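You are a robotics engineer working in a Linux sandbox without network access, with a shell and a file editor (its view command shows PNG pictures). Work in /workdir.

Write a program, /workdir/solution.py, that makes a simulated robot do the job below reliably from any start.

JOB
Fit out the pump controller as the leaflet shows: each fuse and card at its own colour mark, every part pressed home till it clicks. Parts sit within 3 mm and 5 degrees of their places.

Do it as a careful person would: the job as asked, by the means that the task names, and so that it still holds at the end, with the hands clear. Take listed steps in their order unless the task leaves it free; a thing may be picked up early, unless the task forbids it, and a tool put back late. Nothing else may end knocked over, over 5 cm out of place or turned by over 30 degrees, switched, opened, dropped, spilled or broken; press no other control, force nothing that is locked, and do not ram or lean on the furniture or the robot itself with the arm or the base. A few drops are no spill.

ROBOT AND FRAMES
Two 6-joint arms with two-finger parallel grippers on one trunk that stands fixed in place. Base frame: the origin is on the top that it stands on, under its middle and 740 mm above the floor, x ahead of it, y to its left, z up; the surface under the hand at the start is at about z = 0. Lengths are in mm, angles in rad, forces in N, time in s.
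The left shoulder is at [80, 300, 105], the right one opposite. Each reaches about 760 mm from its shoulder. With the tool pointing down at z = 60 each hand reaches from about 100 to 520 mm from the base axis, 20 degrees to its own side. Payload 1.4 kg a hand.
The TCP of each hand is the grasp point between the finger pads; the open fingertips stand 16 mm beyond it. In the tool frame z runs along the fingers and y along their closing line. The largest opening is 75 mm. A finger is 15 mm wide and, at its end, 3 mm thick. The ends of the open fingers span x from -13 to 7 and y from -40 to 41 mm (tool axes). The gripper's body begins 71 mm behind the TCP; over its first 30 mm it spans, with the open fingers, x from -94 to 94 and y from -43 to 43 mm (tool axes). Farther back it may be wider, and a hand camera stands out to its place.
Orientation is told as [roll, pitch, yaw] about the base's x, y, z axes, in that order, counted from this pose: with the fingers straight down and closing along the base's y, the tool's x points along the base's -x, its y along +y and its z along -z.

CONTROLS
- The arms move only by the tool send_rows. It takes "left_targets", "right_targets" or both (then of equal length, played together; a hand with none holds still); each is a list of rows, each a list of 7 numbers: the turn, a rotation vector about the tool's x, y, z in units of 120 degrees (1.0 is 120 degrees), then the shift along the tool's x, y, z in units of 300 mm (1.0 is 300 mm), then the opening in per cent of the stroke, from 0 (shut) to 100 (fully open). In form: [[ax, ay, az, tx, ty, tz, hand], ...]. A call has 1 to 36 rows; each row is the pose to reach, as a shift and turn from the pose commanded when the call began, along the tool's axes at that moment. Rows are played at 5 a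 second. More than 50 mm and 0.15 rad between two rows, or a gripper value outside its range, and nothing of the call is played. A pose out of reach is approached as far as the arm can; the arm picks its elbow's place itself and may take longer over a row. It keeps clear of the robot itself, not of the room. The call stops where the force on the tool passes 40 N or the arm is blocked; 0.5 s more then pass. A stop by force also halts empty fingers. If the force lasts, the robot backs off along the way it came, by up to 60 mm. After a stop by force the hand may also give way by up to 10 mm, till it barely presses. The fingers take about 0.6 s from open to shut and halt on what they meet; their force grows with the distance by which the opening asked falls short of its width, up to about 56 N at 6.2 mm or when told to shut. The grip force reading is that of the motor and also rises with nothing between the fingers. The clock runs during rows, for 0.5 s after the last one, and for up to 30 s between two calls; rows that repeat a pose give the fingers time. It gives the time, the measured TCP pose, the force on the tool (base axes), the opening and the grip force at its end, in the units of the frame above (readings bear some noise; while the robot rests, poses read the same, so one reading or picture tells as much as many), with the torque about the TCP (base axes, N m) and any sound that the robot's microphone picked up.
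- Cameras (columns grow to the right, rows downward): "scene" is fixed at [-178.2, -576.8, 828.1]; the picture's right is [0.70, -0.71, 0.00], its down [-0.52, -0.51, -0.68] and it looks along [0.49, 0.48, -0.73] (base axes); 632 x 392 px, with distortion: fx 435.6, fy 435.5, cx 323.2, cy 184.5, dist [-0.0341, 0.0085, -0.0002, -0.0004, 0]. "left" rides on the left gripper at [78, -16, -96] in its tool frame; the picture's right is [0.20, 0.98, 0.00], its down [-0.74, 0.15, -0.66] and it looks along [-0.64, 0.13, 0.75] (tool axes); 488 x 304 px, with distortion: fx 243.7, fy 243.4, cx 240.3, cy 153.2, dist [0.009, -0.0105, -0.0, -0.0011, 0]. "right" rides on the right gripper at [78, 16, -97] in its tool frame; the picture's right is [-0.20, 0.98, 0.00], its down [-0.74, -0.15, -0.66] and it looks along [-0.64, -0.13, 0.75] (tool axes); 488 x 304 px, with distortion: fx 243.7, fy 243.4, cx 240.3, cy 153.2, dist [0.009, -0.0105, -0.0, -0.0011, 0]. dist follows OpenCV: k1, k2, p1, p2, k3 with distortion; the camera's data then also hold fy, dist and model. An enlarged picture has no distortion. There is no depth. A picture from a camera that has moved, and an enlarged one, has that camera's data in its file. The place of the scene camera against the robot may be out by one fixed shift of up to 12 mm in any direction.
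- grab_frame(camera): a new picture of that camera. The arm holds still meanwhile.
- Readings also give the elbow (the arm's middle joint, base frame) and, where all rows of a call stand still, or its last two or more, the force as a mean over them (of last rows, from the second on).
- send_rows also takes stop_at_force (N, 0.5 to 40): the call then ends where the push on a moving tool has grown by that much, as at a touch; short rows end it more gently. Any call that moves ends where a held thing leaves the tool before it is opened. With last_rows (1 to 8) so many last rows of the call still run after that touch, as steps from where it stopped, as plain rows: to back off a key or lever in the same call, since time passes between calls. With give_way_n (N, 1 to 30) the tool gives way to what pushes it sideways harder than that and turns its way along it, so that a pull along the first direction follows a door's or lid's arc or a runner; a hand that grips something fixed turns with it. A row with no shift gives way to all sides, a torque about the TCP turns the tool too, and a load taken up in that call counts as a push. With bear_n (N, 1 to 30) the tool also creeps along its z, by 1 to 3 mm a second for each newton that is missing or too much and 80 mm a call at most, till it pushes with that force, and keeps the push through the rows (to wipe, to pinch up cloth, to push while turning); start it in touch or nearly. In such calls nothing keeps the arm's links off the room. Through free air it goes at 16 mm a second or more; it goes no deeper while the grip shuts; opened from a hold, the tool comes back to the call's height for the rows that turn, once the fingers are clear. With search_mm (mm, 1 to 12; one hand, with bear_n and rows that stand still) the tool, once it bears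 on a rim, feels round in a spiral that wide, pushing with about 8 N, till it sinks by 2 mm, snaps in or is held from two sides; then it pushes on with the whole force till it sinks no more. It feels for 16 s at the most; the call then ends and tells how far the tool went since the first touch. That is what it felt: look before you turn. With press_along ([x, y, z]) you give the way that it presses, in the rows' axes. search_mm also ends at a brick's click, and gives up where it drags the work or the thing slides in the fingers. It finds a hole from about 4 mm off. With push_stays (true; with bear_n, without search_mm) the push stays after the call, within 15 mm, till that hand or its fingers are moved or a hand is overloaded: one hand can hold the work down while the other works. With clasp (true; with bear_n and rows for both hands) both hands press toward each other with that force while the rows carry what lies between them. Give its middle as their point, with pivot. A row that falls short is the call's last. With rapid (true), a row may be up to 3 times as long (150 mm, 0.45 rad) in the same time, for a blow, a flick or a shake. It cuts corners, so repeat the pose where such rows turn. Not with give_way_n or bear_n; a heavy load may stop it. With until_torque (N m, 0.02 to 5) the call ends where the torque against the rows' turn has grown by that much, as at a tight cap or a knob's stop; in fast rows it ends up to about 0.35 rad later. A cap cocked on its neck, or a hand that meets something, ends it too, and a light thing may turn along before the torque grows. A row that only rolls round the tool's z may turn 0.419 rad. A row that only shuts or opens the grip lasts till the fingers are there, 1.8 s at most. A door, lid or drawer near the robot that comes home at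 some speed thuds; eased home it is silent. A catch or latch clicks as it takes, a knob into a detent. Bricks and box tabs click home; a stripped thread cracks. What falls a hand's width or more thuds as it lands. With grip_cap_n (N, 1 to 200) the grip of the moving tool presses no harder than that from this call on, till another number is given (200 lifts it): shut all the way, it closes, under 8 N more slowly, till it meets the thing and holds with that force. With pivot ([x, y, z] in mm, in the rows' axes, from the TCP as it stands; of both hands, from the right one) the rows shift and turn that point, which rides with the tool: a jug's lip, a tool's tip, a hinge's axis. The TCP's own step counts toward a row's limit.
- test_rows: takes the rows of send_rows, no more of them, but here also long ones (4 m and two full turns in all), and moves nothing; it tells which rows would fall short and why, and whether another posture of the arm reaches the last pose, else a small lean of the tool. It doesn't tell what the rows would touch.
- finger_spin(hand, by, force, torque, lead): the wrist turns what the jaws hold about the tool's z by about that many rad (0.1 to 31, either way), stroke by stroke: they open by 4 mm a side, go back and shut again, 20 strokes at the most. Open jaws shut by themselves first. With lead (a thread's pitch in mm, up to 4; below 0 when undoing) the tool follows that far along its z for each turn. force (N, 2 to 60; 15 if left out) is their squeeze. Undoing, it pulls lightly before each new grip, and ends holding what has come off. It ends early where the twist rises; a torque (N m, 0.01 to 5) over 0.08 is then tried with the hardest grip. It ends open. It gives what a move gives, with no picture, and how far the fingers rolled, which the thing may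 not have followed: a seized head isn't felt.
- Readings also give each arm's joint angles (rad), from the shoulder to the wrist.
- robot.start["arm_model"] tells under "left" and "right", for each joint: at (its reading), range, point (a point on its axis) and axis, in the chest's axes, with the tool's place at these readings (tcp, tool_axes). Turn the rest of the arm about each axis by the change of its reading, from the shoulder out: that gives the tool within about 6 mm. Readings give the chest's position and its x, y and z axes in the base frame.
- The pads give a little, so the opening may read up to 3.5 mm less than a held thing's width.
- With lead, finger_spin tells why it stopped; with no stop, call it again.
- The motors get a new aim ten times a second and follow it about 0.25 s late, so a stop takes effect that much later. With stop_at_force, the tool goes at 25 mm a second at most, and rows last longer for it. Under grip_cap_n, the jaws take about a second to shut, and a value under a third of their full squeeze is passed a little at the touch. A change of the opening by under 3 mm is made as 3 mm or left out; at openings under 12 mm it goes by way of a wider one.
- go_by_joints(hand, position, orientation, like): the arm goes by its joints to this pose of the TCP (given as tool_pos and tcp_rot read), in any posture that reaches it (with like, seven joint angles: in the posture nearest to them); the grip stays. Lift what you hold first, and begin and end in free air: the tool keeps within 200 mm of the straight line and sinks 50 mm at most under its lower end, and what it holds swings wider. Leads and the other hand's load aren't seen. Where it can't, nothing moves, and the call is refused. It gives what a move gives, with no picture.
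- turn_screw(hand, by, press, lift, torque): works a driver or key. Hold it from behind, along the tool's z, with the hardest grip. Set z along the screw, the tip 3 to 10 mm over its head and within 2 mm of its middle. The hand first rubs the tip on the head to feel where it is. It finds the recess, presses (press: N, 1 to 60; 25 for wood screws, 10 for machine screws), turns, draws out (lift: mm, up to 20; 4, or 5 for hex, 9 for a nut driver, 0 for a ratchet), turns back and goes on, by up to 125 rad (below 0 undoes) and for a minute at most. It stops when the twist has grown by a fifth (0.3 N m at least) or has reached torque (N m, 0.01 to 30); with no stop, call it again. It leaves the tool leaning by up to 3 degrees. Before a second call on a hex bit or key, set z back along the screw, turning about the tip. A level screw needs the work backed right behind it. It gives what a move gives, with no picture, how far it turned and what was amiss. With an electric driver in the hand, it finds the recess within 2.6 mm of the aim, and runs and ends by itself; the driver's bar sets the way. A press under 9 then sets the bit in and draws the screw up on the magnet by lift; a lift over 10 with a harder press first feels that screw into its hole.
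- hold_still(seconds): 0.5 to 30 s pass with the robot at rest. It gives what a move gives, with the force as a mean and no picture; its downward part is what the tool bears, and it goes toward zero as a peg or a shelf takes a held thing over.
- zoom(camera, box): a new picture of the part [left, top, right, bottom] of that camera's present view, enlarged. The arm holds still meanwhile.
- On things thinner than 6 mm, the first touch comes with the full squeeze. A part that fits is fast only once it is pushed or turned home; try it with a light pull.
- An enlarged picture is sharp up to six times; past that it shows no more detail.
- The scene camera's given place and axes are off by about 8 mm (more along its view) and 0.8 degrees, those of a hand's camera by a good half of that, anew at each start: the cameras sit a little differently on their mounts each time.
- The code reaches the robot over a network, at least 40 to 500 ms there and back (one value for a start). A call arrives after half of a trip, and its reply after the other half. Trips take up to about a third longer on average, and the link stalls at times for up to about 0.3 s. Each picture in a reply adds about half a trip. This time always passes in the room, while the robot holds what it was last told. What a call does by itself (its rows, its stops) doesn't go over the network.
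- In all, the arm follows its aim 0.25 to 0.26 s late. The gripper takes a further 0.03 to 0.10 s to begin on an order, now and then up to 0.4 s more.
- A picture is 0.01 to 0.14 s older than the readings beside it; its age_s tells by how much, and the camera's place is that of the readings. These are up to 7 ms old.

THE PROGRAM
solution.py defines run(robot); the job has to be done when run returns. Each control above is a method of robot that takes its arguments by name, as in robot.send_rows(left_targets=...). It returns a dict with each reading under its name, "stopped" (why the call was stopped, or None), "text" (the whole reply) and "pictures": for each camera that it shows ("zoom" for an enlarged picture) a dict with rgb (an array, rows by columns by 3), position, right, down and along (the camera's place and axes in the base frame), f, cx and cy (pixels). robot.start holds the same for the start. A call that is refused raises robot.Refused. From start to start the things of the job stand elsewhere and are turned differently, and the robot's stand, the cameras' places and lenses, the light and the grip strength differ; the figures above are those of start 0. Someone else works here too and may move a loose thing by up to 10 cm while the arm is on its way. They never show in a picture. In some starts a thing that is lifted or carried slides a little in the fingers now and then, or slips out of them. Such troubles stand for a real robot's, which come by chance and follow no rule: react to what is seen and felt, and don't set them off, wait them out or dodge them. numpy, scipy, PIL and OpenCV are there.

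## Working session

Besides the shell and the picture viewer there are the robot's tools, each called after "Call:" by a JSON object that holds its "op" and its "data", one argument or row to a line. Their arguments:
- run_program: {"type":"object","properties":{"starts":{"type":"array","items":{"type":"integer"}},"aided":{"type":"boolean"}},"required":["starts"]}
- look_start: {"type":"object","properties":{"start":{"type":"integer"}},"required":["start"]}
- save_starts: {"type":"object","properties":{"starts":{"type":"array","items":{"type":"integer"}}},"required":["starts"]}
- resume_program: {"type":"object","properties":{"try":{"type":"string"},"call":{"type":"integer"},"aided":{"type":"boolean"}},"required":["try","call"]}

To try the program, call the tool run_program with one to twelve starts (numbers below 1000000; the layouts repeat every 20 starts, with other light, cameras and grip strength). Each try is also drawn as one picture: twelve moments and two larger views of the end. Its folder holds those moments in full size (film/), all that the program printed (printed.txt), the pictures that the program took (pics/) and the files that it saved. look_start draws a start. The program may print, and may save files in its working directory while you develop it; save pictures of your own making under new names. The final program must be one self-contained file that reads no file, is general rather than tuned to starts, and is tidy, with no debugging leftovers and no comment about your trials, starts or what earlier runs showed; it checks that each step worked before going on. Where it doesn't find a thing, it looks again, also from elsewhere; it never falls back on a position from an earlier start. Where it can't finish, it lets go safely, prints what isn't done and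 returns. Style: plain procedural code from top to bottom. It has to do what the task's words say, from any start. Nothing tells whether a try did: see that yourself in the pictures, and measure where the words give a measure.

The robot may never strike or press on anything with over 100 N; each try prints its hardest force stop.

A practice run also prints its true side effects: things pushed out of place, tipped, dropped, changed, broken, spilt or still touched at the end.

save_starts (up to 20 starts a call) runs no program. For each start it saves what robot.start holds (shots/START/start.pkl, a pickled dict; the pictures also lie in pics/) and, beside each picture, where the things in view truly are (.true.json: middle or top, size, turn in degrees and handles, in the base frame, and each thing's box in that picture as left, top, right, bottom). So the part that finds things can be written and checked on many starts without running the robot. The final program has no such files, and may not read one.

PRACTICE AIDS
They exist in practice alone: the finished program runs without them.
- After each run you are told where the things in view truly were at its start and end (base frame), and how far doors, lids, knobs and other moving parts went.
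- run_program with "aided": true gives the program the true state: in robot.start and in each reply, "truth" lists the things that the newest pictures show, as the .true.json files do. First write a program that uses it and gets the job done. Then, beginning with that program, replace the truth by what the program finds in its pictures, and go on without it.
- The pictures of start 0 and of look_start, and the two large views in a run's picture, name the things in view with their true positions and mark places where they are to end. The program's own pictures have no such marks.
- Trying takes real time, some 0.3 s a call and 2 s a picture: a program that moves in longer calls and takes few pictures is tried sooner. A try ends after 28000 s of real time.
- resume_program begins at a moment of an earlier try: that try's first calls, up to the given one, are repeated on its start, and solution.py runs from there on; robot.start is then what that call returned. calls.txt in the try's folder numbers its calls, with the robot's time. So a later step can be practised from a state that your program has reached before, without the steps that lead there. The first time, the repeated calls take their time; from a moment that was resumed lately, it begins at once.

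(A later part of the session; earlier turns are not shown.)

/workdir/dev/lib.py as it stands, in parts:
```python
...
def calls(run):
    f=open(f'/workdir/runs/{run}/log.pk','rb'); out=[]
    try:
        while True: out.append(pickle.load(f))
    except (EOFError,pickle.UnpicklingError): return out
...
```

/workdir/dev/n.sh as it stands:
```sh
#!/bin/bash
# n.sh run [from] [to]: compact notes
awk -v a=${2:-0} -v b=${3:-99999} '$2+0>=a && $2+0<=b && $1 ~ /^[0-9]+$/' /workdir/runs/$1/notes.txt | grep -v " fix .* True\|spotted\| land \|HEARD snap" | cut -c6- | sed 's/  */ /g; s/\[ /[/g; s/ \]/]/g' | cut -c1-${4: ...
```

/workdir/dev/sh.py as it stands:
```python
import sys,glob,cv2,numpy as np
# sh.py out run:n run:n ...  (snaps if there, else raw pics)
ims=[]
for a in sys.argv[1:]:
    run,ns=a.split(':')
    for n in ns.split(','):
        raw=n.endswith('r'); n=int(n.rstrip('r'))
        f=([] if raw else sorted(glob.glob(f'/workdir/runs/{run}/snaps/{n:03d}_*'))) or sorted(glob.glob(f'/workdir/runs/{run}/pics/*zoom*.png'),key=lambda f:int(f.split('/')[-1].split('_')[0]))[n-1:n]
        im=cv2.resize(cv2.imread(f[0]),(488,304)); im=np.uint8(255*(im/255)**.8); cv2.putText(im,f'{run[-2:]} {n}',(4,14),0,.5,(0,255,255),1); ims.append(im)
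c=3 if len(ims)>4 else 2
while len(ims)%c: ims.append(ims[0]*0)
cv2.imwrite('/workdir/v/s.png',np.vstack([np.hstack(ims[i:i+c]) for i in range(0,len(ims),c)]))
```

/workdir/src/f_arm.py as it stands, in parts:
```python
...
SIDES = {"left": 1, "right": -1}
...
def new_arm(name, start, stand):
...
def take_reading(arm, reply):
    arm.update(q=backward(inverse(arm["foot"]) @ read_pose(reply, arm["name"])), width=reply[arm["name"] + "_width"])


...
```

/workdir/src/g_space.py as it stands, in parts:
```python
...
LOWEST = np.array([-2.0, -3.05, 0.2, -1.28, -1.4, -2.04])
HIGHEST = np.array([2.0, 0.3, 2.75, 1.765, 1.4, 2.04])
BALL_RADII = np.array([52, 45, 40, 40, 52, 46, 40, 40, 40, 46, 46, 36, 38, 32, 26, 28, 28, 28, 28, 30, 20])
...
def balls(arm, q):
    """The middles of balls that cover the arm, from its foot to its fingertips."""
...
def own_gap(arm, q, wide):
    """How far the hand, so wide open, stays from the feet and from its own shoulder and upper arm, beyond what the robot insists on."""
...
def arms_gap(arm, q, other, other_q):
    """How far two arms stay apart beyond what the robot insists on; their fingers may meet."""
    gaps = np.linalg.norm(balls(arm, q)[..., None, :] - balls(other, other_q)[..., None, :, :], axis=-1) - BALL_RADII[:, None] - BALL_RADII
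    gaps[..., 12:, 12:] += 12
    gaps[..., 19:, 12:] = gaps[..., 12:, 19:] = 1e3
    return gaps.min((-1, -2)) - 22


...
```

```bash
cd /workdir && dev/n.sh 028_start124 1130 1480 170 | grep -v "aimed\|stage\|study" | cut -c1-170 | head -80
```

```text
1131.6 p175 seated? blue fuse 0.58 2.12 [-0.06 -0.4 0.06 -0.06 -0. 0.41]
1131.6 p175 RESULT blue fuse True
1131.6 p175 TRY plug 1
1137.9 p177 plan plug 5.26 ('right', 'y', 0.92, 0.5) ('left', 'x', 0.46, 1.3) ('right', 'y', 0.91, 0.4)
1143.2 p178 before pick 0.50 2.83 [-0.24 0.04 0.13 -0.01 -0.08 0.03]
1143.2 p178 pick right 4 4.62 [0.25 0. -0.97] [9.46 -293.83 29.76]
1149.2 p178 crept [-0.15 0.69 0.32]
1150.6 p178 shut 19.20 20.30
1152.5 p179 in hand 0.62 2.68 129 [0.05 -0.29 0.2 -0.33 -0.17 -0.] 0.00
1152.5 p179 plan plug 4.54 ('right', 'y', 0.92, 0.0) ('left', 'x', 0.78, 0.5) ('right', 'x', 0.92, 0.8)
1157.7 p180 in hand 0.51 -0.04 130 [0.08 -1.01 0.06 0.09 -0.08 -0.35] 0.00
1163.7 p181 to take 0.58 2.18 119 [0.72 -0.15 0.17 -1.41 -0.38 -0.98]
1171.0 p181 crept [0.92 0.43 1.1]
1171.0 p181 giver pushed 0.98 0.20
1172.3 p181 shut 5.40 6.35
1180.1 p182 in hand 0.57 1.33 50 [0.17 0.24 0.04 0.03 0.09 -0.29] 0.00
1180.1 p182 plan plug 2.55 ('left', 'x', 0.8, 0.0) ('right', 'x', 0.92, 0.8)
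1184.0 p183 in hand 0.68 0.00 25 [0.1 4.28 -0.1 0.31 -0.05 0.41] 0.00
1190.8 p184 to take 0.46 0.00 101 [-1.83 0.82 -0.32 -0.98 0.59 0.93]
1198.4 p184 crept [-1.65 0.17 0.52]
1198.4 p184 giver pushed 0.23 0.11
1199.7 p184 shut 12.90 13.90
1207.7 p185 in hand 0.27 0.00 92 [0.04 -3.51 0.12 -0.73 0.11 -0.52] 0.00
1221.7 p186 put down plug [133.63 -5.13 20.86] 0
1221.7 p186 RESULT plug False
1221.7 p186 TRY plug 1
1229.2 p188 plan plug 3.67 ('right', 'y', 0.92, 0.3) ('left', 'x', 0.87, 0.3) ('right', 'y', 0.92, 0.4)
1234.0 p189 before pick 0.48 2.94 [0.24 0.4 -0.35 0.27 0.06 -0.12]
1234.0 p189 pick right 5 6.57 [0.01 -0.02 -1.] [-117.6 -152.8 30.62]
1240.1 p189 crept [-0.42 -0.23 -0.61]
1241.5 p189 shut 19.20 20.30
1243.4 p190 in hand 0.55 2.88 165 [0.1 -0.28 -0.01 0.23 -0.11 -0.28] 0.00
1243.4 p190 plan plug 3.33 ('right', 'y', 0.89, 0.0) ('left', 'x', 0.87, 0.3) ('right', 'y', 0.93, 0.4)
1247.9 p191 in hand 0.57 2.87 167 [-0. -0.2 -0.05 -0.03 -0.06 0.01] 0.00
1255.4 p192 to take 0.42 2.72 82 [0.4 0.14 -0.01 3.03 -0.05 1.22]
1261.3 p192 crept [0.1 0.31 -0.08]
1261.3 p192 giver pushed 0.12 0.13
1262.6 p192 shut 5.40 6.35
1270.2 p193 in hand 0.46 1.93 14 [-0.01 0.39 0.02 0.14 0. 0.11] 0.00
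1270.2 p193 plan plug 1.92 ('left', 'x', 0.85, 0.0) ('right', 'y', 0.92, 0.4)
1274.4 p194 in hand 0.64 0.00 9 [0. 0.01 0. 0.03 0.01 -0.03] 0.00
1280.4 p195 to take 0.43 0.26 245 [-0.41 0.05 0.16 -2.91 0.95 0.81]
1288.2 p195 crept [-0.93 0.27 -0.28]
1288.2 p195 giver pushed 0.10 0.00
1289.5 p195 shut 19.20 20.30
1297.5 p196 in hand 0.40 -0.61 241 [-0.01 -1.74 0.03 -0.71 -0.08 -1.81] 0.00
1311.2 p197 put down plug [-106.4 -245.72 19.67] 7
1311.2 p197 RESULT plug False
1311.2 p197 TRY plug 1
1317.7 p199 plan plug 4.49 ('right', 'y', 0.66, 1.2) ('left', 'x', 0.71, 0.7) ('right', 'x', 0.94, 0.4)
1324.0 p200 before pick 0.59 2.93 [-0.4 0.27 -0.1 -0.07 -0.37 -0.24]
1324.0 p200 pick right 5 7.31 [0.27 0.05 -0.96] [67.48 -404.48 24.67]
1330.2 p200 crept [0.84 0.31 0.37]
1331.5 p200 shut 19.20 20.30
1333.5 p201 in hand 0.56 2.88 171 [-0.15 1.71 0. -1.05 -0.1 -0.22] 0.00
1333.5 p201 plan plug 3.65 ('right', 'y', 0.8, 0.0) ('left', 'x', 0.87, 0.3) ('right', 'y', 0.92, 0.4)
1338.7 p202 in hand 0.54 2.94 173 [-0.14 0.05 -0.06 -0.02 -0.06 0.01] 0.00
1344.4 p203 to take 0.50 2.87 106 [1.5 0.59 0.47 -1.5 0.17 1.]
1350.3 p203 crept [-0.78 -0.7 -0.21]
1350.3 p203 giver pushed 0.13 0.11
1351.7 p203 shut 5.40 6.35
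1357.8 p204 in hand 0.48 1.06 3 [0. 0.31 -0. -0.12 0. -0.09] 0.00
1357.8 p204 plan plug 1.93 ('left', 'x', 0.89, 0.0) ('right', 'y', 0.92, 0.4)
1362.3 p205 in hand 0.00 -1.23 0 [-0. 0. -0. 0. -0. -0.] 0.00
1370.3 p206 to take 0.43 0.00 185 [-1.25 -0.32 -1.72 1.03 -2.89 -0.56]
1377.9 p206 crept [-0.94 -0.19 0.07]
1377.9 p206 giver pushed 0.25 0.11
1379.2 p206 shut 19.20 20.30
1387.3 p207 in hand 0.37 -1.50 198 [-0.01 1.2 0.02 0.4 0.03 0.34] 0.00
1402.0 p208 put down plug [-164.88 265.41 11.57] 11
1402.0 p208 RESULT plug False
1402.0 p208 TRY plug 1
1407.2 p209 fix right False 0.00 0 11.80 [0. 0. 0.] [-0. -0. 0.]
1413.3 p211 plan plug 3.81 ('right', 'y', 0.9, 0.5) ('left', 'x', 0.87, 0.3) ('right', 'y', 0.93, 0.4)
1420.6 p212 fix right False 0.66 9 8.18 [0.04 -0.01 0.08] [0.69 1.12 0.01]
1420.6 p213 before pick 0.57 2.93 [-0.47 0.47 0.19 0.06 -0.06 -0.25]
1420.6 p213 pick right 5 1.55 [0.24 -0.12 -0.96] [-69.51 -444.2 18.88]
1428.3 p213 crept [0.06 0.22 0.69]
1429.6 p213 shut 19.20 20.30
1431.5 p214 in hand 0.54 2.82 170 [0.02 0.46 0.07 0.02 -0.08 -0.02] 0.00
```

```bash
cd /workdir && python dev/sh.py 028_start124:185,196,207,206,397,397r && cd dev && cat > m2.py <<'EOF'
exec(open('lib.py').read())
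C=calls('028_start124')
k=0
for c in C[1:]:
    name,a,r=c
    if 2584<r.get('time_s',0)<2601 and name!='zoom':
        print(name,r['time_s'],r['left_tool_pos'],r['left_joint angles'],[ (x,r[x]) for x in r if 'reach' in x], len(a.get('left_targets',[])))
print(C[0]['arm_model']['left'])
print(LOWEST,HIGHEST)
EOF
python m2.py; cat ../src/h_move.py
```

```text
send_rows 2584.4 [249.9, 357.2, 140.7] [-0.286, -0.426, 0.0, 2.091, 1.14, 1.58, 0.002] [] 0
send_rows 2591.0 [250.0, 357.3, 140.8] [-0.286, -0.424, 0.0, 2.091, 1.14, 1.58, 0.002] [] 0
send_rows 2595.9 [54.8, -115.1, 120.3] [1.642, 0.675, 0.0, 0.929, 1.449, 1.597, -0.48] [('left hand out of reach, approached as far as the arm can', 'row 20 (row 20: the arm would meet the other arm; short by 9.0 mm and 0.017 rad)')] 23
send_rows 2596.8 [55.5, -114.9, 120.3] [1.641, 0.677, 0.0, 0.929, 1.449, 1.597, -0.482] [('left hand out of reach, approached as far as the arm can', 'row 1 (row 1: the arm would meet the other arm; short by 20.0 mm and 0.052 rad)')] 4
send_rows 2597.8 [55.5, -114.9, 120.3] [1.641, 0.677, 0.0, 0.929, 1.449, 1.597, -0.482] [('left hand out of reach, approached as far as the arm can', 'row 1 (row 1: the arm would meet the other arm; short by 19.0 mm and 0.052 rad)')] 4
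send_rows 2598.8 [55.5, -117.6, 119.1] [1.637, 0.691, 0.0, 0.908, 1.456, 1.59, -0.492] [('left hand out of reach, approached as far as the arm can', 'row 1 (row 1: the arm would meet the other arm; short by 5.0 mm and 0.017 rad)')] 4
send_rows 2599.8 [55.5, -118.1, 119.3] [1.639, 0.693, 0.0, 0.904, 1.456, 1.59, -0.492] [('left hand out of reach, approached as far as the arm can', 'row 1 (row 1: the arm would meet the other arm; short by 7.0 mm and 0.035 rad)')] 4
send_rows 2600.7 [55.5, -118.1, 119.3] [1.637, 0.693, 0.0, 0.904, 1.456, 1.59, -0.492] [('left hand out of reach, approached as far as the arm can', 'row 1 (row 1: the arm would meet the other arm; short by 8.0 mm and 0.035 rad)')] 4
{'at': [-0.62884, 0.0185, 0.0, 1.81689, 1.31598, 1.56486, -0.63268], 'range': [[-2.58309, 3.01942], [-1.53589, 2.05949], [0.0, 0.0], [0.03491, 3.05433], [-1.53589, 1.53589], [0.03491, 3.10669], [-2.05949, 2.05949]], 'point': [[60.0, 300.0, -40.9], [76.2, 311.7, 0.0], [76.2, 311.7, 0.0], [80.1, 314.6, 264.0], [284.1, 462.9, 257.8], [315.4, 485.8, 183.5], [283.3, 462.2, 148.6]], 'axis': [[0.0, 0.0, -1.0], [-0.5881, 0.8088, 0.0], [0.0, 0.0, 0.0], [-0.5881, 0.8088, 0.0], [-0.5881, 0.8088, 0.0], [0.8087, 0.5881, -0.0097], [0.0044, 0.0105, 0.9999]], 'slides': [False, False, False, False, False, False, False], 'tcp': [238.8, 461.0, 17.8], 'tool_axes': [[-1.0, 0.0039, 0.0043], [0.0039, 0.9999, -0.0105], [-0.0044, -0.0105, -0.9999]]}
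[-2.   -3.05  0.2  -1.28 -1.4  -2.04] [2.   0.3  2.75 1.76 1.4  2.04]
# ---------------------------------------------------------------- moving

def other_arm(job, arm):
    return job["arms"]["right" if arm["name"] == "left" else "left"]


def send(job, arm, steps, opening=None, **options):
    """Play poses that are given in the tool's present axes. A part that has left the fingers counts as lost.

    A snap tells that the part at hand has clicked home, a pop that it has come out again."""
    if opening is not None:
        arm["opening"] = float(np.clip(opening, 0, FULL_OPENING))
    steps = np.array(steps)
    rows = np.c_[turn_vector(steps) / (120 * DEG), steps[:, :3, 3] / 300, np.full(len(steps), arm["opening"] * 100 / FULL_OPENING)]
    try:
        reply = job["robot"].send_rows(**{arm["name"] + "_targets": rows.tolist()}, **options)
    except job["robot"].Refused as refusal:
        note("REFUSED", refusal)
        return dict(stopped=str(refusal))
    for each in job["arms"].values():
        take_reading(each, reply)
        if each["part"] is not None and each["width"] < 0.3:
            note("LOST", each["part"]["name"], tool_pose(each)[:3, 3])
            each["part"].update(T=None, place=apply(tool_pose(each) @ each["in_hand"], each["part"]["model"]["middle"]))
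            each["part"] = None
    for sound in re.findall("snap|pop", reply.get("heard") or ""):
        job["at_hand"]["latched"] = sound == "snap"
    return dict(reply, stopped=reply["stopped"] or "would meet" in reply["text"])


def set_fingers(job, arm, opening):
    send(job, arm, [np.eye(4)] * 2, opening)


def follow(job, arm, path, opening=None, pace=1.0):
    """Run through closely spaced postures, easing in and out. True if it was stopped."""
    poses = forward(path)
    steps = inverse(poses[:-1]) @ poses[1:]
    cost = np.maximum(np.linalg.norm(steps[:, :3, 3], axis=1) / 44, np.linalg.norm(turn_vector(steps), axis=1) / 0.132) / pace
    clock = np.r_[0, np.cumsum(cost + 1e-6)]
    strides = np.r_[0.5, np.ones(int(np.ceil(max(clock[-1] - 1.3, 0)))), 0.55, 0.25]
    moments = np.cumsum(strides) * clock[-1] / strides.sum()
    poses = forward(np.stack([np.interp(moments, clock, angles) for angles in path.T], 1))
    origin = forward(arm["q"])
    for chunk in np.array_split(poses, (len(poses) - 1) // 36 + 1):
        reply = send(job, arm, inverse(origin) @ chunk, opening)
        origin = chunk[-1]
        if reply["stopped"]:
            return True
    return False


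def travel(job, arm, goal, opening=None):
    """Go to a posture over everything on the bench; the other arm makes way if it has to."""
    other = other_arm(job, arm)
    for attempt in range(3):
        path = None if attempt and other["part"] is None else route(arm, other, goal)
        if path is None:
            if other["part"] is None:
                park(job, other, goal) or park(job, other)
            path = route(arm, other, goal)
        if path is None:
            return False
        if not follow(job, arm, path, opening) and np.abs(arm["q"] - goal).max() < 0.1:
            return True
    return False


def park(job, arm, wanted=None):
    """Tuck an arm in, clear of a posture that the other arm wants to take."""
    other = other_arm(job, arm)
    for goal in parking_places(arm):
        if wanted is not None and arms_gap(other, np.array([wanted, raised(other, wanted)]), arm, goal).min() < 9:
            continue
        if np.abs(goal - arm["q"]).max() < 0.05:
            return True
        path = route(arm, other, goal)
        if path is not None:
            return not follow(job, arm, path)
    return False


def line(start, end, count):
    step = inverse(start) @ end
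    spin, tip = turn_vector(step), apply(step, TIP) - TIP
    return np.array([nudge(start, np.r_[spin, tip] * share, TIP) for share in np.linspace(0, 1, count)])


def glide(job, arm, T, opening=None, pace=0.3):
    """Move the fingertips straight to a pose."""
    path = np.array([posture(arm, step) for step in line(tool_pose(arm), T, 7)])
    return follow(job, arm, np.clip(path, LOWEST - 0.012, HIGHEST + 0.012), opening, pace)


def creep(job, arm, goal, backs):
    """Come to a pose along the tool's axis in short glides, each of which mends the last. False if something is in the way."""
    for back in backs + (0, 0):
        if glide(job, arm, goal @ shift(0, 0, -back)):
            return False
        miss = departure(goal, tool_pose(arm), TIP)[3:]
        if back == 0 and np.abs(miss).max() < 1.3:
            break
    note("crept", miss)
    return np.linalg.norm(miss) < 3.5


def rise(job, arm, height):
    """Go straight up, or inward too where the arm is at full stretch. False if something holds the hand back."""
    goal = shift(0, 0, height) @ tool_pose(arm)
    inward = unit((arm["base"] - goal)[:3, 3] * (1, 1, 0))
    goal = next((T for T in (shift(inward * mm) @ goal for mm in range(0, 60, 3)) if joint_room(posture(arm, T)) > 0), goal)
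    for _ in range(2):
        if not glide(job, arm, goal, pace=0.25):
            break
    return goal[2, 3] - tool_pose(arm)[2, 3] < 5 + height / 4
```

View /workdir/v/s.png

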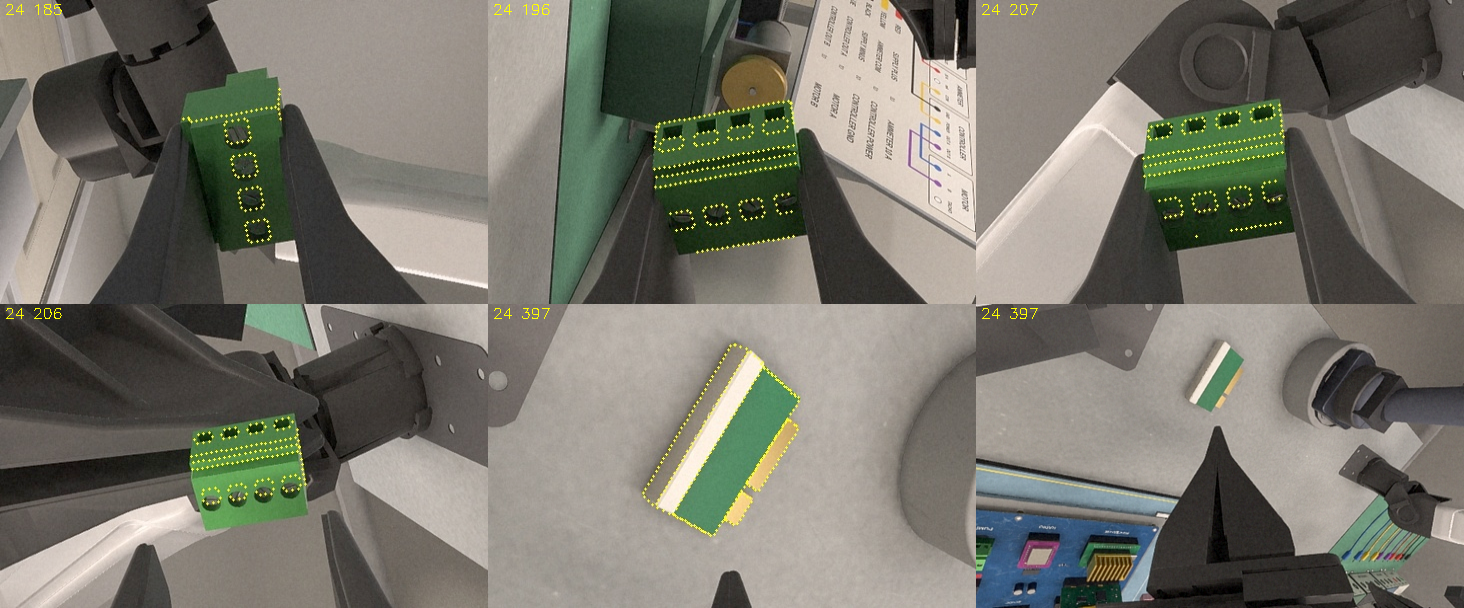

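```bash
cd /workdir && cat src/g_space.py
```

```text
# ---------------------------------------------------------------- the hand's shape

FINGER_DEPTH = np.array([-16, -14.5, -8, 0, 8, 16, 25, 34, 43, 51, 60])
FINGER_BACK = np.array([-3.9, -5.5, -11.4, -17.9, -25.1, -32.6, -41.9, -54, -68, -91.5, -94])
FINGER_THICK = np.array([1.7, 2.95, 3.83, 5.13, 6.1, 8.14, 11.7, 15.2, 19, 21, 23])
HAND_BOXES = np.array([((-94, -43, -81), (9, 43, -59)), ((-91, -28, -140), (-16, 28, -81)), ((-16, -30, -125), (98, 30, -88))], float)
FULL_OPENING = 75.0


def finger_section(z):
    """Back edge, front edge and thickness of a finger at a height along the tool."""
    return np.interp(-z, FINGER_DEPTH, FINGER_BACK), 7 + (16 - z) / 25, np.interp(-z, FINGER_DEPTH, FINGER_THICK)


def signed(*excess):
    return np.sqrt(sum(np.maximum(e, 0) ** 2 for e in excess)) + np.minimum(functools.reduce(np.maximum, excess), 0)


def box_gap(points, low, high):
    return signed(*np.moveaxis(np.maximum(low - points, points - high), -1, 0))


def finger_gap(points, shut, wide):
    """Distance from points in the tool's frame to the room that the fingers sweep between two openings."""
    x, y, z = points[..., 0], np.abs(points[..., 1]), points[..., 2]
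    back, front, thick = finger_section(z)
    return signed(np.maximum(z - 16, -60 - z), np.maximum((back - x) * 0.75, x - front), np.maximum(shut / 2 - y, y - wide / 2 - thick))


def hand_gap(points, shut, wide):
    return functools.reduce(np.minimum, [box_gap(points, *box) for box in HAND_BOXES], finger_gap(points, shut, wide))


def hand_skin():
    """Points on the shut hand, and the way that each goes as it opens."""
    points = []
    for z, count in ((16, 4), (12, 3), (7, 3), (1, 4), (-7, 3), (-16, 4), (-28, 4), (-40, 4), (-51, 4)):
        back, front, thick = finger_section(z)
        points += [(x, side * y, z, side) for x in np.linspace(back, front, count) for y in (0, thick) for side in (-1, 1)]
    for (low, high), counts in zip(HAND_BOXES, ((4, 3, 2), (2, 2, 2), (3, 2, 2))):
        points += [point + (0,) for point in itertools.product(*map(np.linspace, low, high, counts))]
    points = np.array(points, np.float32)
    return points[:, :3], points[:, 3:] * EY.astype(np.float32)


HAND_SKIN, HAND_SPREAD = hand_skin()


def hand_points(width):
    return HAND_SKIN + HAND_SPREAD * np.asarray(width, np.float32)[..., None, None] / 2


@functools.lru_cache(None)
def hand_mask(width, margin):
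    """The hand as boxes that hide what lies behind them."""
    rows = [("hidden", HAND_BOXES[0, 0] - margin, HAND_BOXES[0, 1] + margin)]
    heights = 16, 14, 11, 8, 4, 0, -4, -8, -12, -16, -21, -26, -31, -36, -42, -48, -60
    for top, bottom in zip(heights, heights[1:]):
        back, front, thick = finger_section(bottom)
        inner = width / 2 - min(margin, 0.2 + margin / 2)
        rows += [("hidden", (back - margin, inner, bottom), (front + margin, width / 2 + thick + margin, top + margin)),
                 ("hidden", (back - margin, -width / 2 - thick - margin, bottom), (front + margin, -inner, top + margin))]
    return solid(rows)


# ---------------------------------------------------------------- room to move

LOWEST = np.array([-2.0, -3.05, 0.2, -1.28, -1.4, -2.04])
HIGHEST = np.array([2.0, 0.3, 2.75, 1.765, 1.4, 2.04])
BALL_RADII = np.array([52, 45, 40, 40, 52, 46, 40, 40, 40, 46, 46, 36, 38, 32, 26, 28, 28, 28, 28, 30, 20])
HAND_BALLS = np.array([(-44, 0, -125), (-50, 0, -95), (80, 0, -107), (25, 0, -105), (-72, 22, -65), (-72, -22, -65),
                       (-12, 22, -65), (-12, -22, -65), (-22, 0, -28), (-4, 0, 0)], float)
FOOT_BALLS = np.array([(15, y, 46) for y in (-560, -521, *range(-80, 81, 20))], float)
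UPPER_BALLS = np.linspace((17, -21), (200, 12), 9)
BODY_RADII = np.array([27] * 11 + [47] + [33] * 9)
HAND_CORE = np.array([((-85, -43, -86), (2, 43, -56)), ((-60, -32, -190), (-25, 32, -81))], float)
SHELF = np.array([(10, 425, 335), (430, 1100, 520)], float)
TRAVEL_HEIGHT = 76.0


def joint_room(q):
    return np.minimum(q - LOWEST, HIGHEST - q).min(-1)


def balls(arm, q):
    """The middles of balls that cover the arm, from its foot to its fingertips."""
    points, axes, T = linkage(q + arm["state"][6:12])
    foot, shoulder, elbow, wrist, centre = np.moveaxis(points, -2, 0)[:5]
    along = unit(wrist - elbow)
    corner = elbow + 14 * along + 58 * np.cross(along, axes[..., 2, :])
    links = [foot * 0.45, shoulder] + [shoulder + (elbow - shoulder) * share for share in (0.33, 0.66, 1)]
    links += [corner + (wrist - corner) * share for share in (0, 0.25, 0.5, 0.75, 1)] + [centre - 22 * axes[..., 4, :]]
    return apply(base_pose(arm, arm["state"]), np.concatenate([np.stack(links, -2), apply(T, HAND_BALLS)], -2))


def room_gap(arm, q):
    """How far the arm stays from the walls, the shelf, the leaflet, the camera's stand and the bench."""
    middles = balls(arm, q)
    x, y, z = np.moveaxis(middles, -1, 0)
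    leaflet = signed((222 + 0.41 * z - x) * 0.925, np.abs(y) - 235, z - 300)
    gaps = functools.reduce(np.minimum, [415 - x, y + 695, leaflet, box_gap(middles, *SHELF)]) - BALL_RADII
    stand = apply(arm["stand"], np.linspace((-10, 20, 20), (-169, 18, 569), 7))
    pole = np.linalg.norm(middles[..., None, :] - stand, axis=-1).min(-1) - 50 - BALL_RADII
    return functools.reduce(np.minimum, [gaps.min(-1), pole.min(-1), (z - BALL_RADII)[..., 4:12].min(-1) - 50])


def own_gap(arm, q, wide):
    """How far the hand, so wide open, stays from the feet and from its own shoulder and upper arm, beyond what the robot insists on."""
    points, axes, T = linkage(np.array([q, q + arm["state"][6:12]]))
    shoulder, side = points[..., 1:2, :], SIDES[arm["name"]]
    along = (points[..., 2:3, :] - shoulder) / UPPER_ARM
    upper = shoulder + along * UPPER_BALLS[:, :1] + np.cross(along, axes[..., 1:2, :]) * UPPER_BALLS[:, 1:]
    body = apply(inverse(T), np.concatenate([FOOT_BALLS * (1, side, 1) + 0 * shoulder, shoulder, upper], -2))
    camera = np.linalg.norm(body - (76, -19 * side, -113), axis=-1) - 21
    gaps = [camera, finger_gap(body, 0, np.asarray(wide)[..., None] + 10)] + [box_gap(body, *box) for box in HAND_CORE]
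    read, true = (functools.reduce(np.minimum, gaps) - BODY_RADII).min(-1)
    return np.minimum(read, true + 6)


def arms_gap(arm, q, other, other_q):
    """How far two arms stay apart beyond what the robot insists on; their fingers may meet."""
    gaps = np.linalg.norm(balls(arm, q)[..., None, :] - balls(other, other_q)[..., None, :, :], axis=-1) - BALL_RADII[:, None] - BALL_RADII
    gaps[..., 12:, 12:] += 12
    gaps[..., 19:, 12:] = gaps[..., 12:, 19:] = 1e3
    return gaps.min((-1, -2)) - 22


def load_points(arm):
    """Points on the hand and on what it holds, in the tool's frame."""
    points = hand_points(max(arm["width"], arm["opening"]))
    return points if arm["part"] is None else np.r_[points, apply(arm["in_hand"], arm["part"]["model"]["skin"])]


def path_gap(arm, other, path):
    """For each posture: the least distance to the room and to the other arm, less what is wanted there."""
    T, other_T = tool_pose(arm, path), tool_pose(other)
    alone = np.minimum(room_gap(arm, path), own_gap(arm, path, max(arm["width"], arm["opening"])))
    gaps = np.minimum(alone - 6, arms_gap(arm, path, other, other["q"]) - 8)
    for i in np.flatnonzero(np.linalg.norm(T[:, :3, 3] - other_T[:3, 3], axis=1) < 330):
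        between = inverse(other_T) @ T[i]
        gaps[i] = min(gaps[i], hand_gap(apply(between, load_points(arm)), 0, other["width"]).min() - 8,
                      hand_gap(apply(inverse(between), load_points(other)), 0, arm["width"]).min() - 8)
    return gaps


def lowest_point(arm, T):
    return (T[..., 2, :3] @ load_points(arm).T).min(-1) + T[..., 2, 3]


def spread(corners, step=0.06):
    """Postures along straight lines between the given ones."""
    legs = [np.linspace(a, b, int(np.abs(b - a).max() / step) + 2)[1:] for a, b in zip(corners, corners[1:])]
    return np.concatenate([corners[:1]] + legs)


def raised(arm, q):
    """A posture above the given one, high enough to travel; far out, the tool has to lean and draw in for that."""
    T = tool_pose(arm, q)
    if lowest_point(arm, T) >= TRAVEL_HEIGHT:
        return q
    out = unit((T[:3, 3] - arm["base"][:3, 3]) * (1, 1, 0))
    for lean, inward in itertools.product(range(0, 50, 6), (0, 25)):
        high = shift(-inward * out) @ about(apply(T, TIP), lean * DEG * np.cross(out, EZ)) @ T
        above = posture(arm, shift(0, 0, TRAVEL_HEIGHT + 3 - lowest_point(arm, high)) @ high)
        if joint_room(above) > 0:
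            break
    return np.clip(above, LOWEST, HIGHEST)


def tucked(bearing, roll=0.0):
    return np.array([bearing, -2.0, 1.85, 1.38, 0, roll])


def parking_places(arm):
    places = np.array([tucked(bearing * SIDES[arm["name"]]) for bearing in (0.3, 0, -0.3, 0.7, -0.7, 1.1)])
    return places[room_gap(arm, places) > 6]


def route(arm, other, goal):
    """A free way to a posture, or None."""
    first, last = raised(arm, arm["q"]), raised(arm, goal)
    middle, up = (first + last) / 2, np.array([0, -0.2, -0.05, 0, 0, 0])
    detours = [[], [middle + up * 0.5], [middle + up * 1.2], [tucked(middle[0], middle[5])], [last + up], [first + up],
               [tucked(first[0], first[5]), tucked(last[0], last[5])]]
    chance = np.random.default_rng(0)
    detours += [[end + chance.normal(0, scatter, 6) * (1, 0.6, 0.6, 1, 1, 1) for end in ends]
                for scatter in np.linspace(0.15, 0.6, 40) for ends in ((middle,), (first, last))]
    allowed = min(0, path_gap(arm, other, np.array([arm["q"], first, last, goal])).min() - 1)
    if path_gap(arm, other, np.array([last, goal])).min() < -6:
        return None
    for detour in detours:
        if all(joint_room(via) > 0 for via in detour):
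            path = spread([first] + detour + [last])
            if lowest_point(arm, tool_pose(arm, path)).min() > TRAVEL_HEIGHT - 4 and path_gap(arm, other, path).min() > allowed:
                return spread([arm["q"], first] + detour + [last, goal], 0.02)
    return None
```

```bash
cd /workdir && cat src/f_arm.py | sed -n 1,150p
```

```text
# ---------------------------------------------------------------- the arm's kinematics
# Joint angles here: bearing, shoulder, elbow and wrist pitch, wrist swing and roll; all zero for an arm stretched ahead.

SIDES = {"left": 1, "right": -1}
SHOULDER_OUT, SHOULDER_UP, UPPER_ARM, FOREARM, WRIST = 20.0, 105.0, 264.0, 252.2, 74.1
WRIST_IN_TOOL = np.array([-44.0, 0, -166.2])
TIP = np.array([0, 0, 16.0])


def spun(axis, angle):
    R = np.zeros(np.shape(angle) + (3, 3))
    a, b = (axis + 1) % 3, (axis + 2) % 3
    R[..., axis, axis] = 1
    R[..., a, a] = R[..., b, b] = np.cos(angle)
    R[..., b, a], R[..., a, b] = np.sin(angle), -np.sin(angle)
    return R


def linkage(q):
    """Points on the joints, their axes and the tool's pose, from the arm's foot. Takes one posture or many."""
    q = np.moveaxis(q, -1, 0)
    plane = spun(2, q[0])
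    upper, fore, link = (plane @ spun(1, pitch) for pitch in np.cumsum(q[1:4], 0))
    shoulder = plane @ (SHOULDER_OUT, 0, SHOULDER_UP)
    elbow = shoulder + UPPER_ARM * upper[..., 0]
    wrist = elbow + FOREARM * fore[..., 0]
    centre = wrist + WRIST * link[..., 0]
    T = np.zeros(q.shape[1:] + (4, 4))
    T[..., :3, :3] = link @ spun(1, np.pi / 2) @ spun(0, q[4]) @ spun(2, q[5])
    T[..., :3, 3], T[..., 3, 3] = centre - T[..., :3, :3] @ WRIST_IN_TOOL, 1
    axes = plane[..., 2], plane[..., 1], plane[..., 1], plane[..., 1], -link[..., 2], T[..., :3, 2]
    return np.stack([shoulder * EZ, shoulder, elbow, wrist, centre, centre], -2), np.stack(axes, -2), T


def forward(q):
    return linkage(q)[2]


def backward(T):
    """The joint angles for tool poses, elbow up; out of reach, the elbow comes out straight."""
    centre = T[..., :3, 3] + T[..., :3, :3] @ WRIST_IN_TOOL
    bearing = np.arctan2(centre[..., 1], centre[..., 0])
    R = spun(2, -bearing) @ T[..., :3, :3]
    pitch = np.arctan2(-R[..., 2, 2], R[..., 0, 2])
    pitch += 2 * np.pi * (pitch < -2)
    R = spun(1, -pitch - np.pi / 2) @ R
    out = np.hypot(centre[..., 0], centre[..., 1]) - WRIST * np.cos(pitch) - SHOULDER_OUT
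    up = centre[..., 2] + WRIST * np.sin(pitch) - SHOULDER_UP
    elbow = np.arccos(np.clip((out ** 2 + up ** 2 - UPPER_ARM ** 2 - FOREARM ** 2) / (2 * UPPER_ARM * FOREARM), -1, 1))
    shoulder = -np.arctan2(up, out) - np.arctan2(FOREARM * np.sin(elbow), UPPER_ARM + FOREARM * np.cos(elbow))
    shoulder -= 2 * np.pi * (shoulder > 1)
    swing, roll = np.arctan2(-R[..., 1, 2], R[..., 2, 2]), np.arctan2(-R[..., 0, 1], R[..., 0, 0])
    return np.stack([bearing, shoulder, elbow, pitch - shoulder - elbow, swing, roll], -1)


def gravity_torques(q):
    """The torques (N m) that the weights of the wrist and the hand put on the joints."""
    points, axes, T = linkage(q)
    masses = (((points[..., 1, :] + points[..., 2, :]) / 2, 1.0, 2), ((points[..., 2, :] + points[..., 3, :]) / 2, 0.8, 3),
              (points[..., 4, :], 0.75, 4), (T[..., :3, :] @ (-40, 0, -85, 1), 0.7, 6))
    return sum((np.cross(place[..., None, :] - points, -9.81e-3 * mass * EZ) * axes).sum(-1) * (np.arange(6) < moved_by)
               for place, mass, moved_by in masses)


# ---------------------------------------------------------------- what the readings really mean
# A Kalman filter per arm learns, from its camera's pictures: the foot's place (0:6), joint offsets (6:12), sag under
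# the arm's weight (12:18), the camera's mount (18:24) and what is left over near the present posture (24:30).

FIRST_DOUBT = np.r_[np.array([0.6, 0.6, 1.5]) * DEG, 20, 20, 4, np.array([0.7, 0.7, 0.7, 2.5, 2.5, 2.5]) * DEG,
                    np.array([0.001, 0.05, 0.05, 0.6, 0.4, 0.001]) * DEG, [0.5 * DEG] * 3, [5] * 3, [0.18 * DEG] * 3, [0.6] * 3]
LEFT_OVER = slice(24, 30)
PLAY = np.r_[0, 0, 0.01 * DEG, 0.06, 0.06, 0, np.array([0.08, 0, 0, 0, 0.04, 0.04]) * DEG, np.zeros(18)]
KIT_SLIP = np.r_[0, 0, 0.2 * DEG, 1.5, 1.5, np.zeros(25)]


def read_pose(reply, name):
    return pose(Rotation.from_euler("xyz", reply[name + "_tcp_rot"]).as_matrix() @ DOWN, reply[name + "_tool_pos"])


def camera_pose(picture):
    axes = Rotation.from_matrix(np.array([picture["right"], picture["down"], picture["along"]]).T).as_matrix()
    return pose(axes, picture["position"])


def new_arm(name, start, stand):
    foot = shift(60, 300 * SIDES[name], 0)
    arm = dict(name=name, foot=foot, stand=stand, base=stand @ foot, state=np.zeros(30), doubt=np.diag(FIRST_DOUBT ** 2),
               mount=inverse(read_pose(start, name)) @ camera_pose(start["pictures"][name]),
               opening=FULL_OPENING, part=None, hues=[], fixes=0, misses=0)
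    take_reading(arm, start)
    arm["fixed_at"] = arm["q"]
    return arm


def take_reading(arm, reply):
    arm.update(q=backward(inverse(arm["foot"]) @ read_pose(reply, arm["name"])), width=reply[arm["name"] + "_width"])


def nearness(arm, q):
    return np.exp(-0.5 * np.sum((q - arm["fixed_at"]) ** 2, -1) / 0.45 ** 2)


def base_pose(arm, state):
    return arm["base"] @ pose(turn(state[:3]), state[3:6])


def tool_pose(arm, q=None, state=None):
    q, state = arm["q"] if q is None else q, arm["state"] if state is None else state
    T = base_pose(arm, state) @ forward(q + state[6:12] + state[12:18] * gravity_torques(q))
    return nudge(T, state[LEFT_OVER] * nearness(arm, q), TIP) if q.ndim == 1 else T


def mount_pose(arm, state=None):
    return nudge(np.eye(4), (arm["state"] if state is None else state)[18:24], TIP) @ arm["mount"]


def posture(arm, T):
    """The joint readings at which the tool truly has these poses."""
    state = arm["state"]
    true = backward(inverse(base_pose(arm, state)) @ T)
    q = true - state[6:12] - state[12:18] * gravity_torques(true - state[6:12])
    return q + true - backward(inverse(base_pose(arm, state)) @ tool_pose(arm, q)) if q.ndim == 1 else q


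def forget(arm):
    """Let the local remainder fade with the way that the arm has gone; the kit may have crept and the joints have play."""
    keep = np.ones(30)
    keep[LEFT_OVER] = 0.985 * nearness(arm, arm["q"])
    arm["state"], arm["fixed_at"] = arm["state"] * keep, arm["q"]
    arm["doubt"] = arm["doubt"] * np.outer(keep, keep) + np.diag((1 - keep ** 2) * FIRST_DOUBT ** 2 + PLAY ** 2)


def sensitivity(arm, seen, pivot):
    """A pose that depends on the filter's state, and how it moves with that state."""
    T = seen(arm["state"])
    moves = inverse(T) @ np.array([seen(arm["state"] + step) for step in np.diag(FIRST_DOUBT * 1e-3)])
    return T, np.c_[turn_vector(moves), moves[:, :3] @ np.r_[pivot, 1] - pivot].T / (FIRST_DOUBT * 1e-3)


def learn(arm, seen, pivot, fit):
    """Take in a pose that was fitted with the filter's own forecast as its prior."""
    for last in (False, False, True):
        T, H = sensitivity(arm, seen, pivot)
        prior = np.linalg.inv(H @ arm["doubt"] @ H.T)
        gain = arm["doubt"] @ H.T @ prior
        arm["state"] = arm["state"] + gain @ departure(T, fit["T"], pivot)
        if last:
            arm["doubt"] = arm["doubt"] - gain @ (np.linalg.inv(prior) - np.linalg.inv(prior + fit["info"])) @ gain.T
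```

```bash
cd /workdir/dev && cat > m3.py <<'EOF'
exec(open('lib.py').read())
import os
for run in sorted(os.listdir('/workdir/runs')):
    if run[:3] not in ('018','023','024','027','028') or not os.path.exists(f'/workdir/runs/{run}/log.pk'): continue
    C=calls(run); start=C[0]
    arms={n:new_arm(n,start,np.eye(4)) for n in SIDES}
    last=-99
    for name,a,r in C[1:]:
        for x in r:
            if 'out of reach' in x and 'other arm' in r[x]:
                if r['time_s']-last>6:
                    for arm in arms.values(): take_reading(arm,r)
                    A=arms[x.split()[0]]; B=arms['left' if A['name']=='right' else 'right']
                    g=np.linalg.norm(balls(A,A['q'])[:,None]-balls(B,B['q'])[None],axis=-1)-BALL_RADII[:,None]-BALL_RADII
                    i,j=np.unravel_index(g.argmin(),g.shape)
                    print(run,r['time_s'],A['name'],'gap %.0f'%arms_gap(A,A['q'],B,B['q']),i,j,'own %.0f'%own_gap(A,A['q'],A['width']),A['q'],B['q'],r[x][-40:])
                last=r['time_s']
EOF
python m3.py
```

```text
018_start41 846.8 right gap 1 17 16 own 157 [ 0.52 -1.73  1.81  1.18  0.31  0.98] [-0.89 -1.02  0.99  1.38  0.15  0.66] other arm; short by 8.0 mm and 0.07 rad)
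018_start41 1756.0 left gap 19 18 20 own 234 [-0.81 -0.9   0.91  1.32 -0.2  -0.79] [ 0.19 -1.3   1.61  0.88 -0.88  0.08]  other arm; short by 4.0 mm and 0.0 rad)
018_start41 1776.0 left gap 20 18 20 own 233 [-0.81 -0.9   0.93  1.3  -0.2  -0.79] [ 0.19 -1.3   1.61  0.88 -0.88  0.08]  other arm; short by 4.0 mm and 0.0 rad)
018_start41 1822.3 left gap 21 18 20 own 236 [-0.8  -0.9   0.92  1.3  -0.19 -0.78] [ 0.2  -1.3   1.61  0.88 -0.88  0.08]  other arm; short by 4.0 mm and 0.0 rad)
018_start41 2067.5 right gap 3 19 20 own 229 [ 0.74 -1.15  1.11  1.31  0.22  0.69] [-0.38 -1.25  1.51  0.78  0.82 -0.4 ]  other arm; short by 4.0 mm and 0.0 rad)
018_start42 862.9 left gap 6 7 10 own 172 [-1.15 -0.78  0.61  1.62 -0.25  1.59] [ 1.3  -1.71  2.03  0.52  0.61  1.88] ther arm; short by 5.0 mm and 0.017 rad)
018_start46 1687.0 left gap 6 10 3 own 39 [-1.62 -0.87  0.84  1.44 -0.36  1.38] [-0.3  -2.    1.86  1.38 -0.   -0.  ] ther arm; short by 6.0 mm and 0.035 rad)
024_start56 2854.0 right gap 6 15 1 own 27 [ 1.37 -0.5   0.31  1.64  0.08 -0.11] [ 0.29 -2.01  1.85  1.38 -0.01 -0.01]  other arm; short by 4.0 mm and 0.0 rad)
024_start57 2433.5 left gap 12 13 4 own 190 [-1.33 -1.12  0.75  1.16  0.17 -1.72] [-0.3  -1.99  1.85  1.38  0.    0.  ] ther arm; short by 9.0 mm and 0.035 rad)
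024_start57 3437.2 left gap 14 13 4 own 194 [-1.32 -1.1   0.71  1.18  0.19 -1.73] [-0.3  -2.    1.85  1.38 -0.   -0.  ] her arm; short by 17.0 mm and 0.052 rad)
028_start124 2595.9 left gap 17 10 4 own 78 [-1.64 -0.89  0.69  1.69 -0.03  0.48] [-0.3  -2.    1.86  1.39 -0.01 -0.  ] ther arm; short by 9.0 mm and 0.017 rad)
028_start124 2623.1 left gap 19 10 4 own 80 [-1.64 -0.9   0.7   1.69 -0.02  0.48] [-0.3  -2.    1.85  1.39  0.   -0.  ] her arm; short by 11.0 mm and 0.035 rad)
028_start124 2654.6 left gap 18 10 4 own 82 [-1.64 -0.9   0.69  1.7  -0.02  0.48] [-0.3  -2.    1.85  1.39  0.   -0.01] her arm; short by 10.0 mm and 0.035 rad)
028_start124 2681.9 left gap 17 10 4 own 80 [-1.64 -0.89  0.67  1.71 -0.03  0.48] [-0.3  -2.    1.85  1.39  0.   -0.  ] ther arm; short by 9.0 mm and 0.017 rad)
028_start124 2720.1 left gap 19 10 4 own 81 [-1.65 -0.9   0.71  1.69 -0.02  0.48] [-0.3  -2.    1.85  1.39 -0.   -0.  ] ther arm; short by 7.0 mm and 0.017 rad)
028_start124 2751.3 left gap 17 10 4 own 78 [-1.64 -0.89  0.68  1.7  -0.03  0.49] [-0.3  -2.01  1.85  1.39  0.   -0.01] ther arm; short by 7.0 mm and 0.017 rad)
028_start126 1530.8 left gap 5 10 3 own 41 [-1.62 -0.86  0.82  1.46 -0.37  1.34] [-0.3  -2.01  1.86  1.38  0.01  0.01] ther arm; short by 7.0 mm and 0.035 rad)
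```

```bash
cd /workdir && dev/n.sh 028_start125 742 770 170 | grep -v "aimed\|stage" | cut -c1-170 | head -9;  dev/n.sh 028_start125 972 1110 170 | grep -v "aimed\|stage" | cut -c1-170 | head -48; echo; dev/n.sh 028_start127 1998 2130 170 | grep -v "aimed\|stage" | cut -c1-170 | head -50
```

```text
 742.6 p111 seated? yellow fuse 0.65 2.57 [0.39 0. 0.01 0.03 -0.02 0.12]
 742.6 p111 RESULT yellow fuse True
 742.6 p111 TRY red fuse 1
 746.1 p112 study red fuse [-11.72 -277.31 11.56] [-1. 0.05 -0.04] [1515.71 876.73 829.53] 2.57 0.76 2.57
 752.6 p113 study red fuse [-11.47 -277.24 10.54] [1. -0. 0.01] [1345.72 797.23 651.51] 2.57 0.71 2.57
 752.6 p113 plan red fuse inf
 752.6 p113 plan red fuse inf
 752.6 p113 shove red fuse right 1.42 [34. 0. 0.] [0. 0. -1.]
 764.4 p114 crept [-0.35 -0.41 0.7]
 972.2 p145 seated? green fuse 0.54 1.68 [0.6 0.02 -0.12 -0.01 0.03 0.27]
 972.2 p145 RESULT green fuse True
 972.2 p145 TRY red fuse 2
 976.7 p146 study red fuse [-2.51 -278.65 10.99] [-1. -0.02 0.04] [1424.04 1093.53 831.55] 2.34 0.78 2.34
 981.4 p147 study red fuse [-2.62 -278.7 10.29] [-1. -0.01 0.03] [1389.77 865.4 858.2] 2.48 0.69 2.59
 981.4 p147 plan red fuse inf
 981.4 p147 plan red fuse inf
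 981.4 p147 shove red fuse right 1.31 [25. 0. 0.] [0. 0. -1.]
1000.3 p148 crept [0.3 0.08 0.43]
1002.7 p148 shoved -0.35
1004.8 p148 TRY red fuse 3
1008.1 p149 study red fuse [-2.8 -278.73 10.25] [1. 0.02 0.01] [1467.24 1374.94 867.25] 2.50 0.78 2.50
1012.7 p150 study red fuse [-2.71 -278.68 10.68] [1. 0.01 0.01] [1420.53 819.96 727.77] 2.60 0.72 2.70
1012.7 p150 plan red fuse inf
1012.7 p150 plan red fuse inf
1012.7 p150 shove red fuse right 1.24 [25. 0. 0.] [0. 0. -1.]
1024.2 p151 crept [-0.1 -0.19 0.15]
1026.9 p151 shoved 4.26
1029.0 p151 TRY red fuse 4
1031.1 p152 study red fuse [0.86 -279.62 10.59] [1. -0.01 0.01] [1193.23 488.97 -85.35] 1.74 0.79 1.74
1041.1 p153 fix left False 0.19 527 18.68 [0.3 -0. 0.03] [0.71 -0.72 -0.29]
1041.1 p154 study red fuse [0.96 -279.45 10.15] [-1. -0. 0.03] [1278.18 261.67 170.91] 2.13 0.69 2.51
1041.1 p154 plan red fuse inf
1041.1 p154 plan red fuse inf
1041.1 p154 shove red fuse right 1.14 [25. 0. 0.] [0. 0. -1.]
1060.1 p155 crept [-0.13 -0.19 -0.52]
1062.6 p155 shoved 10.11
1064.8 p155 TRY red fuse 5
1066.8 p156 study red fuse [13.36 -284.84 11.68] [-1. 0.02 0.03] [870.36 608.71 168.07] 1.04 0.70 1.04
1071.2 p157 study red fuse [13.28 -284.66 10.65] [-1. 0. 0.01] [1020.82 415.09 133.8] 1.77 0.71 2.50
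1071.2 p157 plan red fuse 8.87 ('right', 'y', 0.36, 4.2) ('left', 'x', 0.92, 0.2) ('right', 'y', 0.56, 1.7)
1071.2 p157 shove red fuse right 1.27 [12.73 -12.73 0.] [0. 0. -1.]
1082.7 p158 crept [-0.27 0.3 0.27]
1085.3 p158 shoved 9.09
1087.4 p158 TRY red fuse 6
1090.2 p159 study red fuse [17.12 -289.65 10.66] [1. -0.03 0.01] [1150.73 810.91 550.7] 1.64 0.75 1.64
1100.5 p160 fix left False 0.28 540 18.69 [0.13 0.22 0.12] [-0.07 1.55 -0.76]
1100.5 p161 study red fuse [17.17 -289.67 10.72] [1. 0. 0.03] [1123.61 614.03 607.06] 1.94 0.68 2.24
1100.5 p161 plan red fuse 6.73 ('right', 'y', 0.43, 4.1) ('left', 'x', 0.9, 0.7)

1998.2 p344 seated? white card 0.51 2.58 [-0.88 0.21 0.09 -0.13 -0.24 -0.05]
1998.2 p344 RESULT white card True
1998.2 p344 TRY yellow card 1
2001.9 p345 study yellow card [96.22 255.43 12.48] [0.99 0. 0.16] [9269.04 8999.68 5673.32] 2.24 0.70 2.24
2007.8 p346 study yellow card [96.3 255.46 11.93] [0.99 -0. 0.15] [8980.46 8769.61 5663.79] 2.48 0.68 2.71
2007.8 p346 plan yellow card 3.23 ('left', 'y', 0.91, 1.2) ('right', 'x', 0.91, 0.8)
2017.1 p347 before pick 0.63 2.59 [-0.19 0.34 -0.2 -0.22 0.11 0.09]
2017.1 p347 TRY yellow card 2
2021.2 p348 study yellow card [96.3 255.44 12.1] [0.99 -0. 0.17] [9408.13 9244.49 6115.06] 2.33 0.71 2.33
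2027.1 p349 study yellow card [96.31 255.46 11.94] [0.99 -0. 0.15] [8911.53 8753.7 4182.69] 2.52 0.70 2.72
2027.1 p349 plan yellow card 3.24 ('left', 'y', 0.91, 1.2) ('right', 'x', 0.91, 0.8)
2032.3 p350 before pick 0.63 2.60 [-0.17 0.21 -0.21 -0.29 0.11 0.09]
2032.3 p350 TRY yellow card 3
2036.5 p351 study yellow card [96.28 255.48 12.25] [0.98 -0. 0.17] [9530.14 9373.85 6167.18] 2.30 0.71 2.30
2042.4 p352 study yellow card [96.31 255.5 11.98] [0.99 -0. 0.15] [9104.39 8954.13 5192.09] 2.53 0.69 2.75
2042.4 p352 plan yellow card 3.24 ('left', 'y', 0.91, 1.2) ('right', 'x', 0.91, 0.8)
2047.6 p353 before pick 0.63 2.58 [-0.28 0.21 -0.31 -0.3 0.14 0.14]
2047.6 p353 TRY yellow card 4
2051.8 p354 study yellow card [96.32 255.49 12.09] [0.98 -0. 0.18] [9651.94 9479.11 6284.33] 2.37 0.71 2.37
2057.6 p355 study yellow card [96.31 255.49 11.96] [0.99 -0. 0.15] [9107.58 8949.76 4220.9] 2.55 0.70 2.72
2057.6 p355 plan yellow card 3.24 ('left', 'y', 0.91, 1.2) ('right', 'x', 0.91, 0.8)
2062.7 p356 before pick 0.63 2.61 [-0.23 0.2 -0.25 -0.31 0.14 0.12]
2062.7 p356 TRY yellow card 5
2066.7 p357 study yellow card [96.29 255.46 12.17] [0.98 0. 0.17] [9221.98 9102.47 6017.37] 2.25 0.71 2.25
2072.5 p358 study yellow card [96.31 255.48 11.95] [0.99 -0. 0.15] [8912.84 8767.71 3903.82] 2.49 0.70 2.72
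2078.2 p359 study yellow card [96.34 255.4 11.82] [0.99 -0. 0.15] [7813.88 7684.7 2966.39] 2.51 0.67 2.55
2087.6 p360 study yellow card [96.34 255.37 11.84] [0.99 -0. 0.15] [7573.41 7458.58 2095.29] 2.56 0.68 2.68
2087.6 p360 plan yellow card 3.25 ('left', 'y', 0.91, 1.2) ('right', 'x', 0.91, 0.8)
2087.6 p360 shove yellow card left 1.03 [15.59 -9. 0.] [0. 0. -1.]
2101.1 p361 crept [-0.4 -0.15 0.18]
2103.1 p361 shoved 2.81
2104.9 p361 TRY yellow card 6
2106.9 p362 study yellow card [97.11 255.27 12.2] [0.99 0.01 0.12] [8964.1 8737.15 4920.26] 2.16 0.67 2.16
2111.6 p363 study yellow card [97.08 255.3 11.87] [0.99 0. 0.14] [9027.67 8818.76 2398.42] 2.45 0.67 2.74
2111.6 p363 plan yellow card 3.21 ('left', 'y', 0.91, 1.2) ('right', 'x', 0.91, 0.8)
2115.4 p364 before pick 0.63 2.61 [-0.26 0.73 -0.1 -0.03 0.06 0.17]
2115.4 p364 pick left 5 1.10 [0.62 -0.07 -0.78] [107.91 254.05 25.31]
2121.1 p364 crept [-0.1 0.58 -0.99]
2122.8 p364 shut 63.00 64.00
2124.7 p365 in hand 0.55 0.93 503 [-0.18 0.08 0.07 -0.08 0.01 0.13] 0.00
2124.7 p365 plan yellow card 2.04 ('left', 'y', 0.91, 0.0) ('right', 'x', 0.91, 0.8)
2129.6 p366 in hand 0.67 -1.07 436 [-0.26 0.62 0.01 0.16 0.02 0.05] 0.00
```

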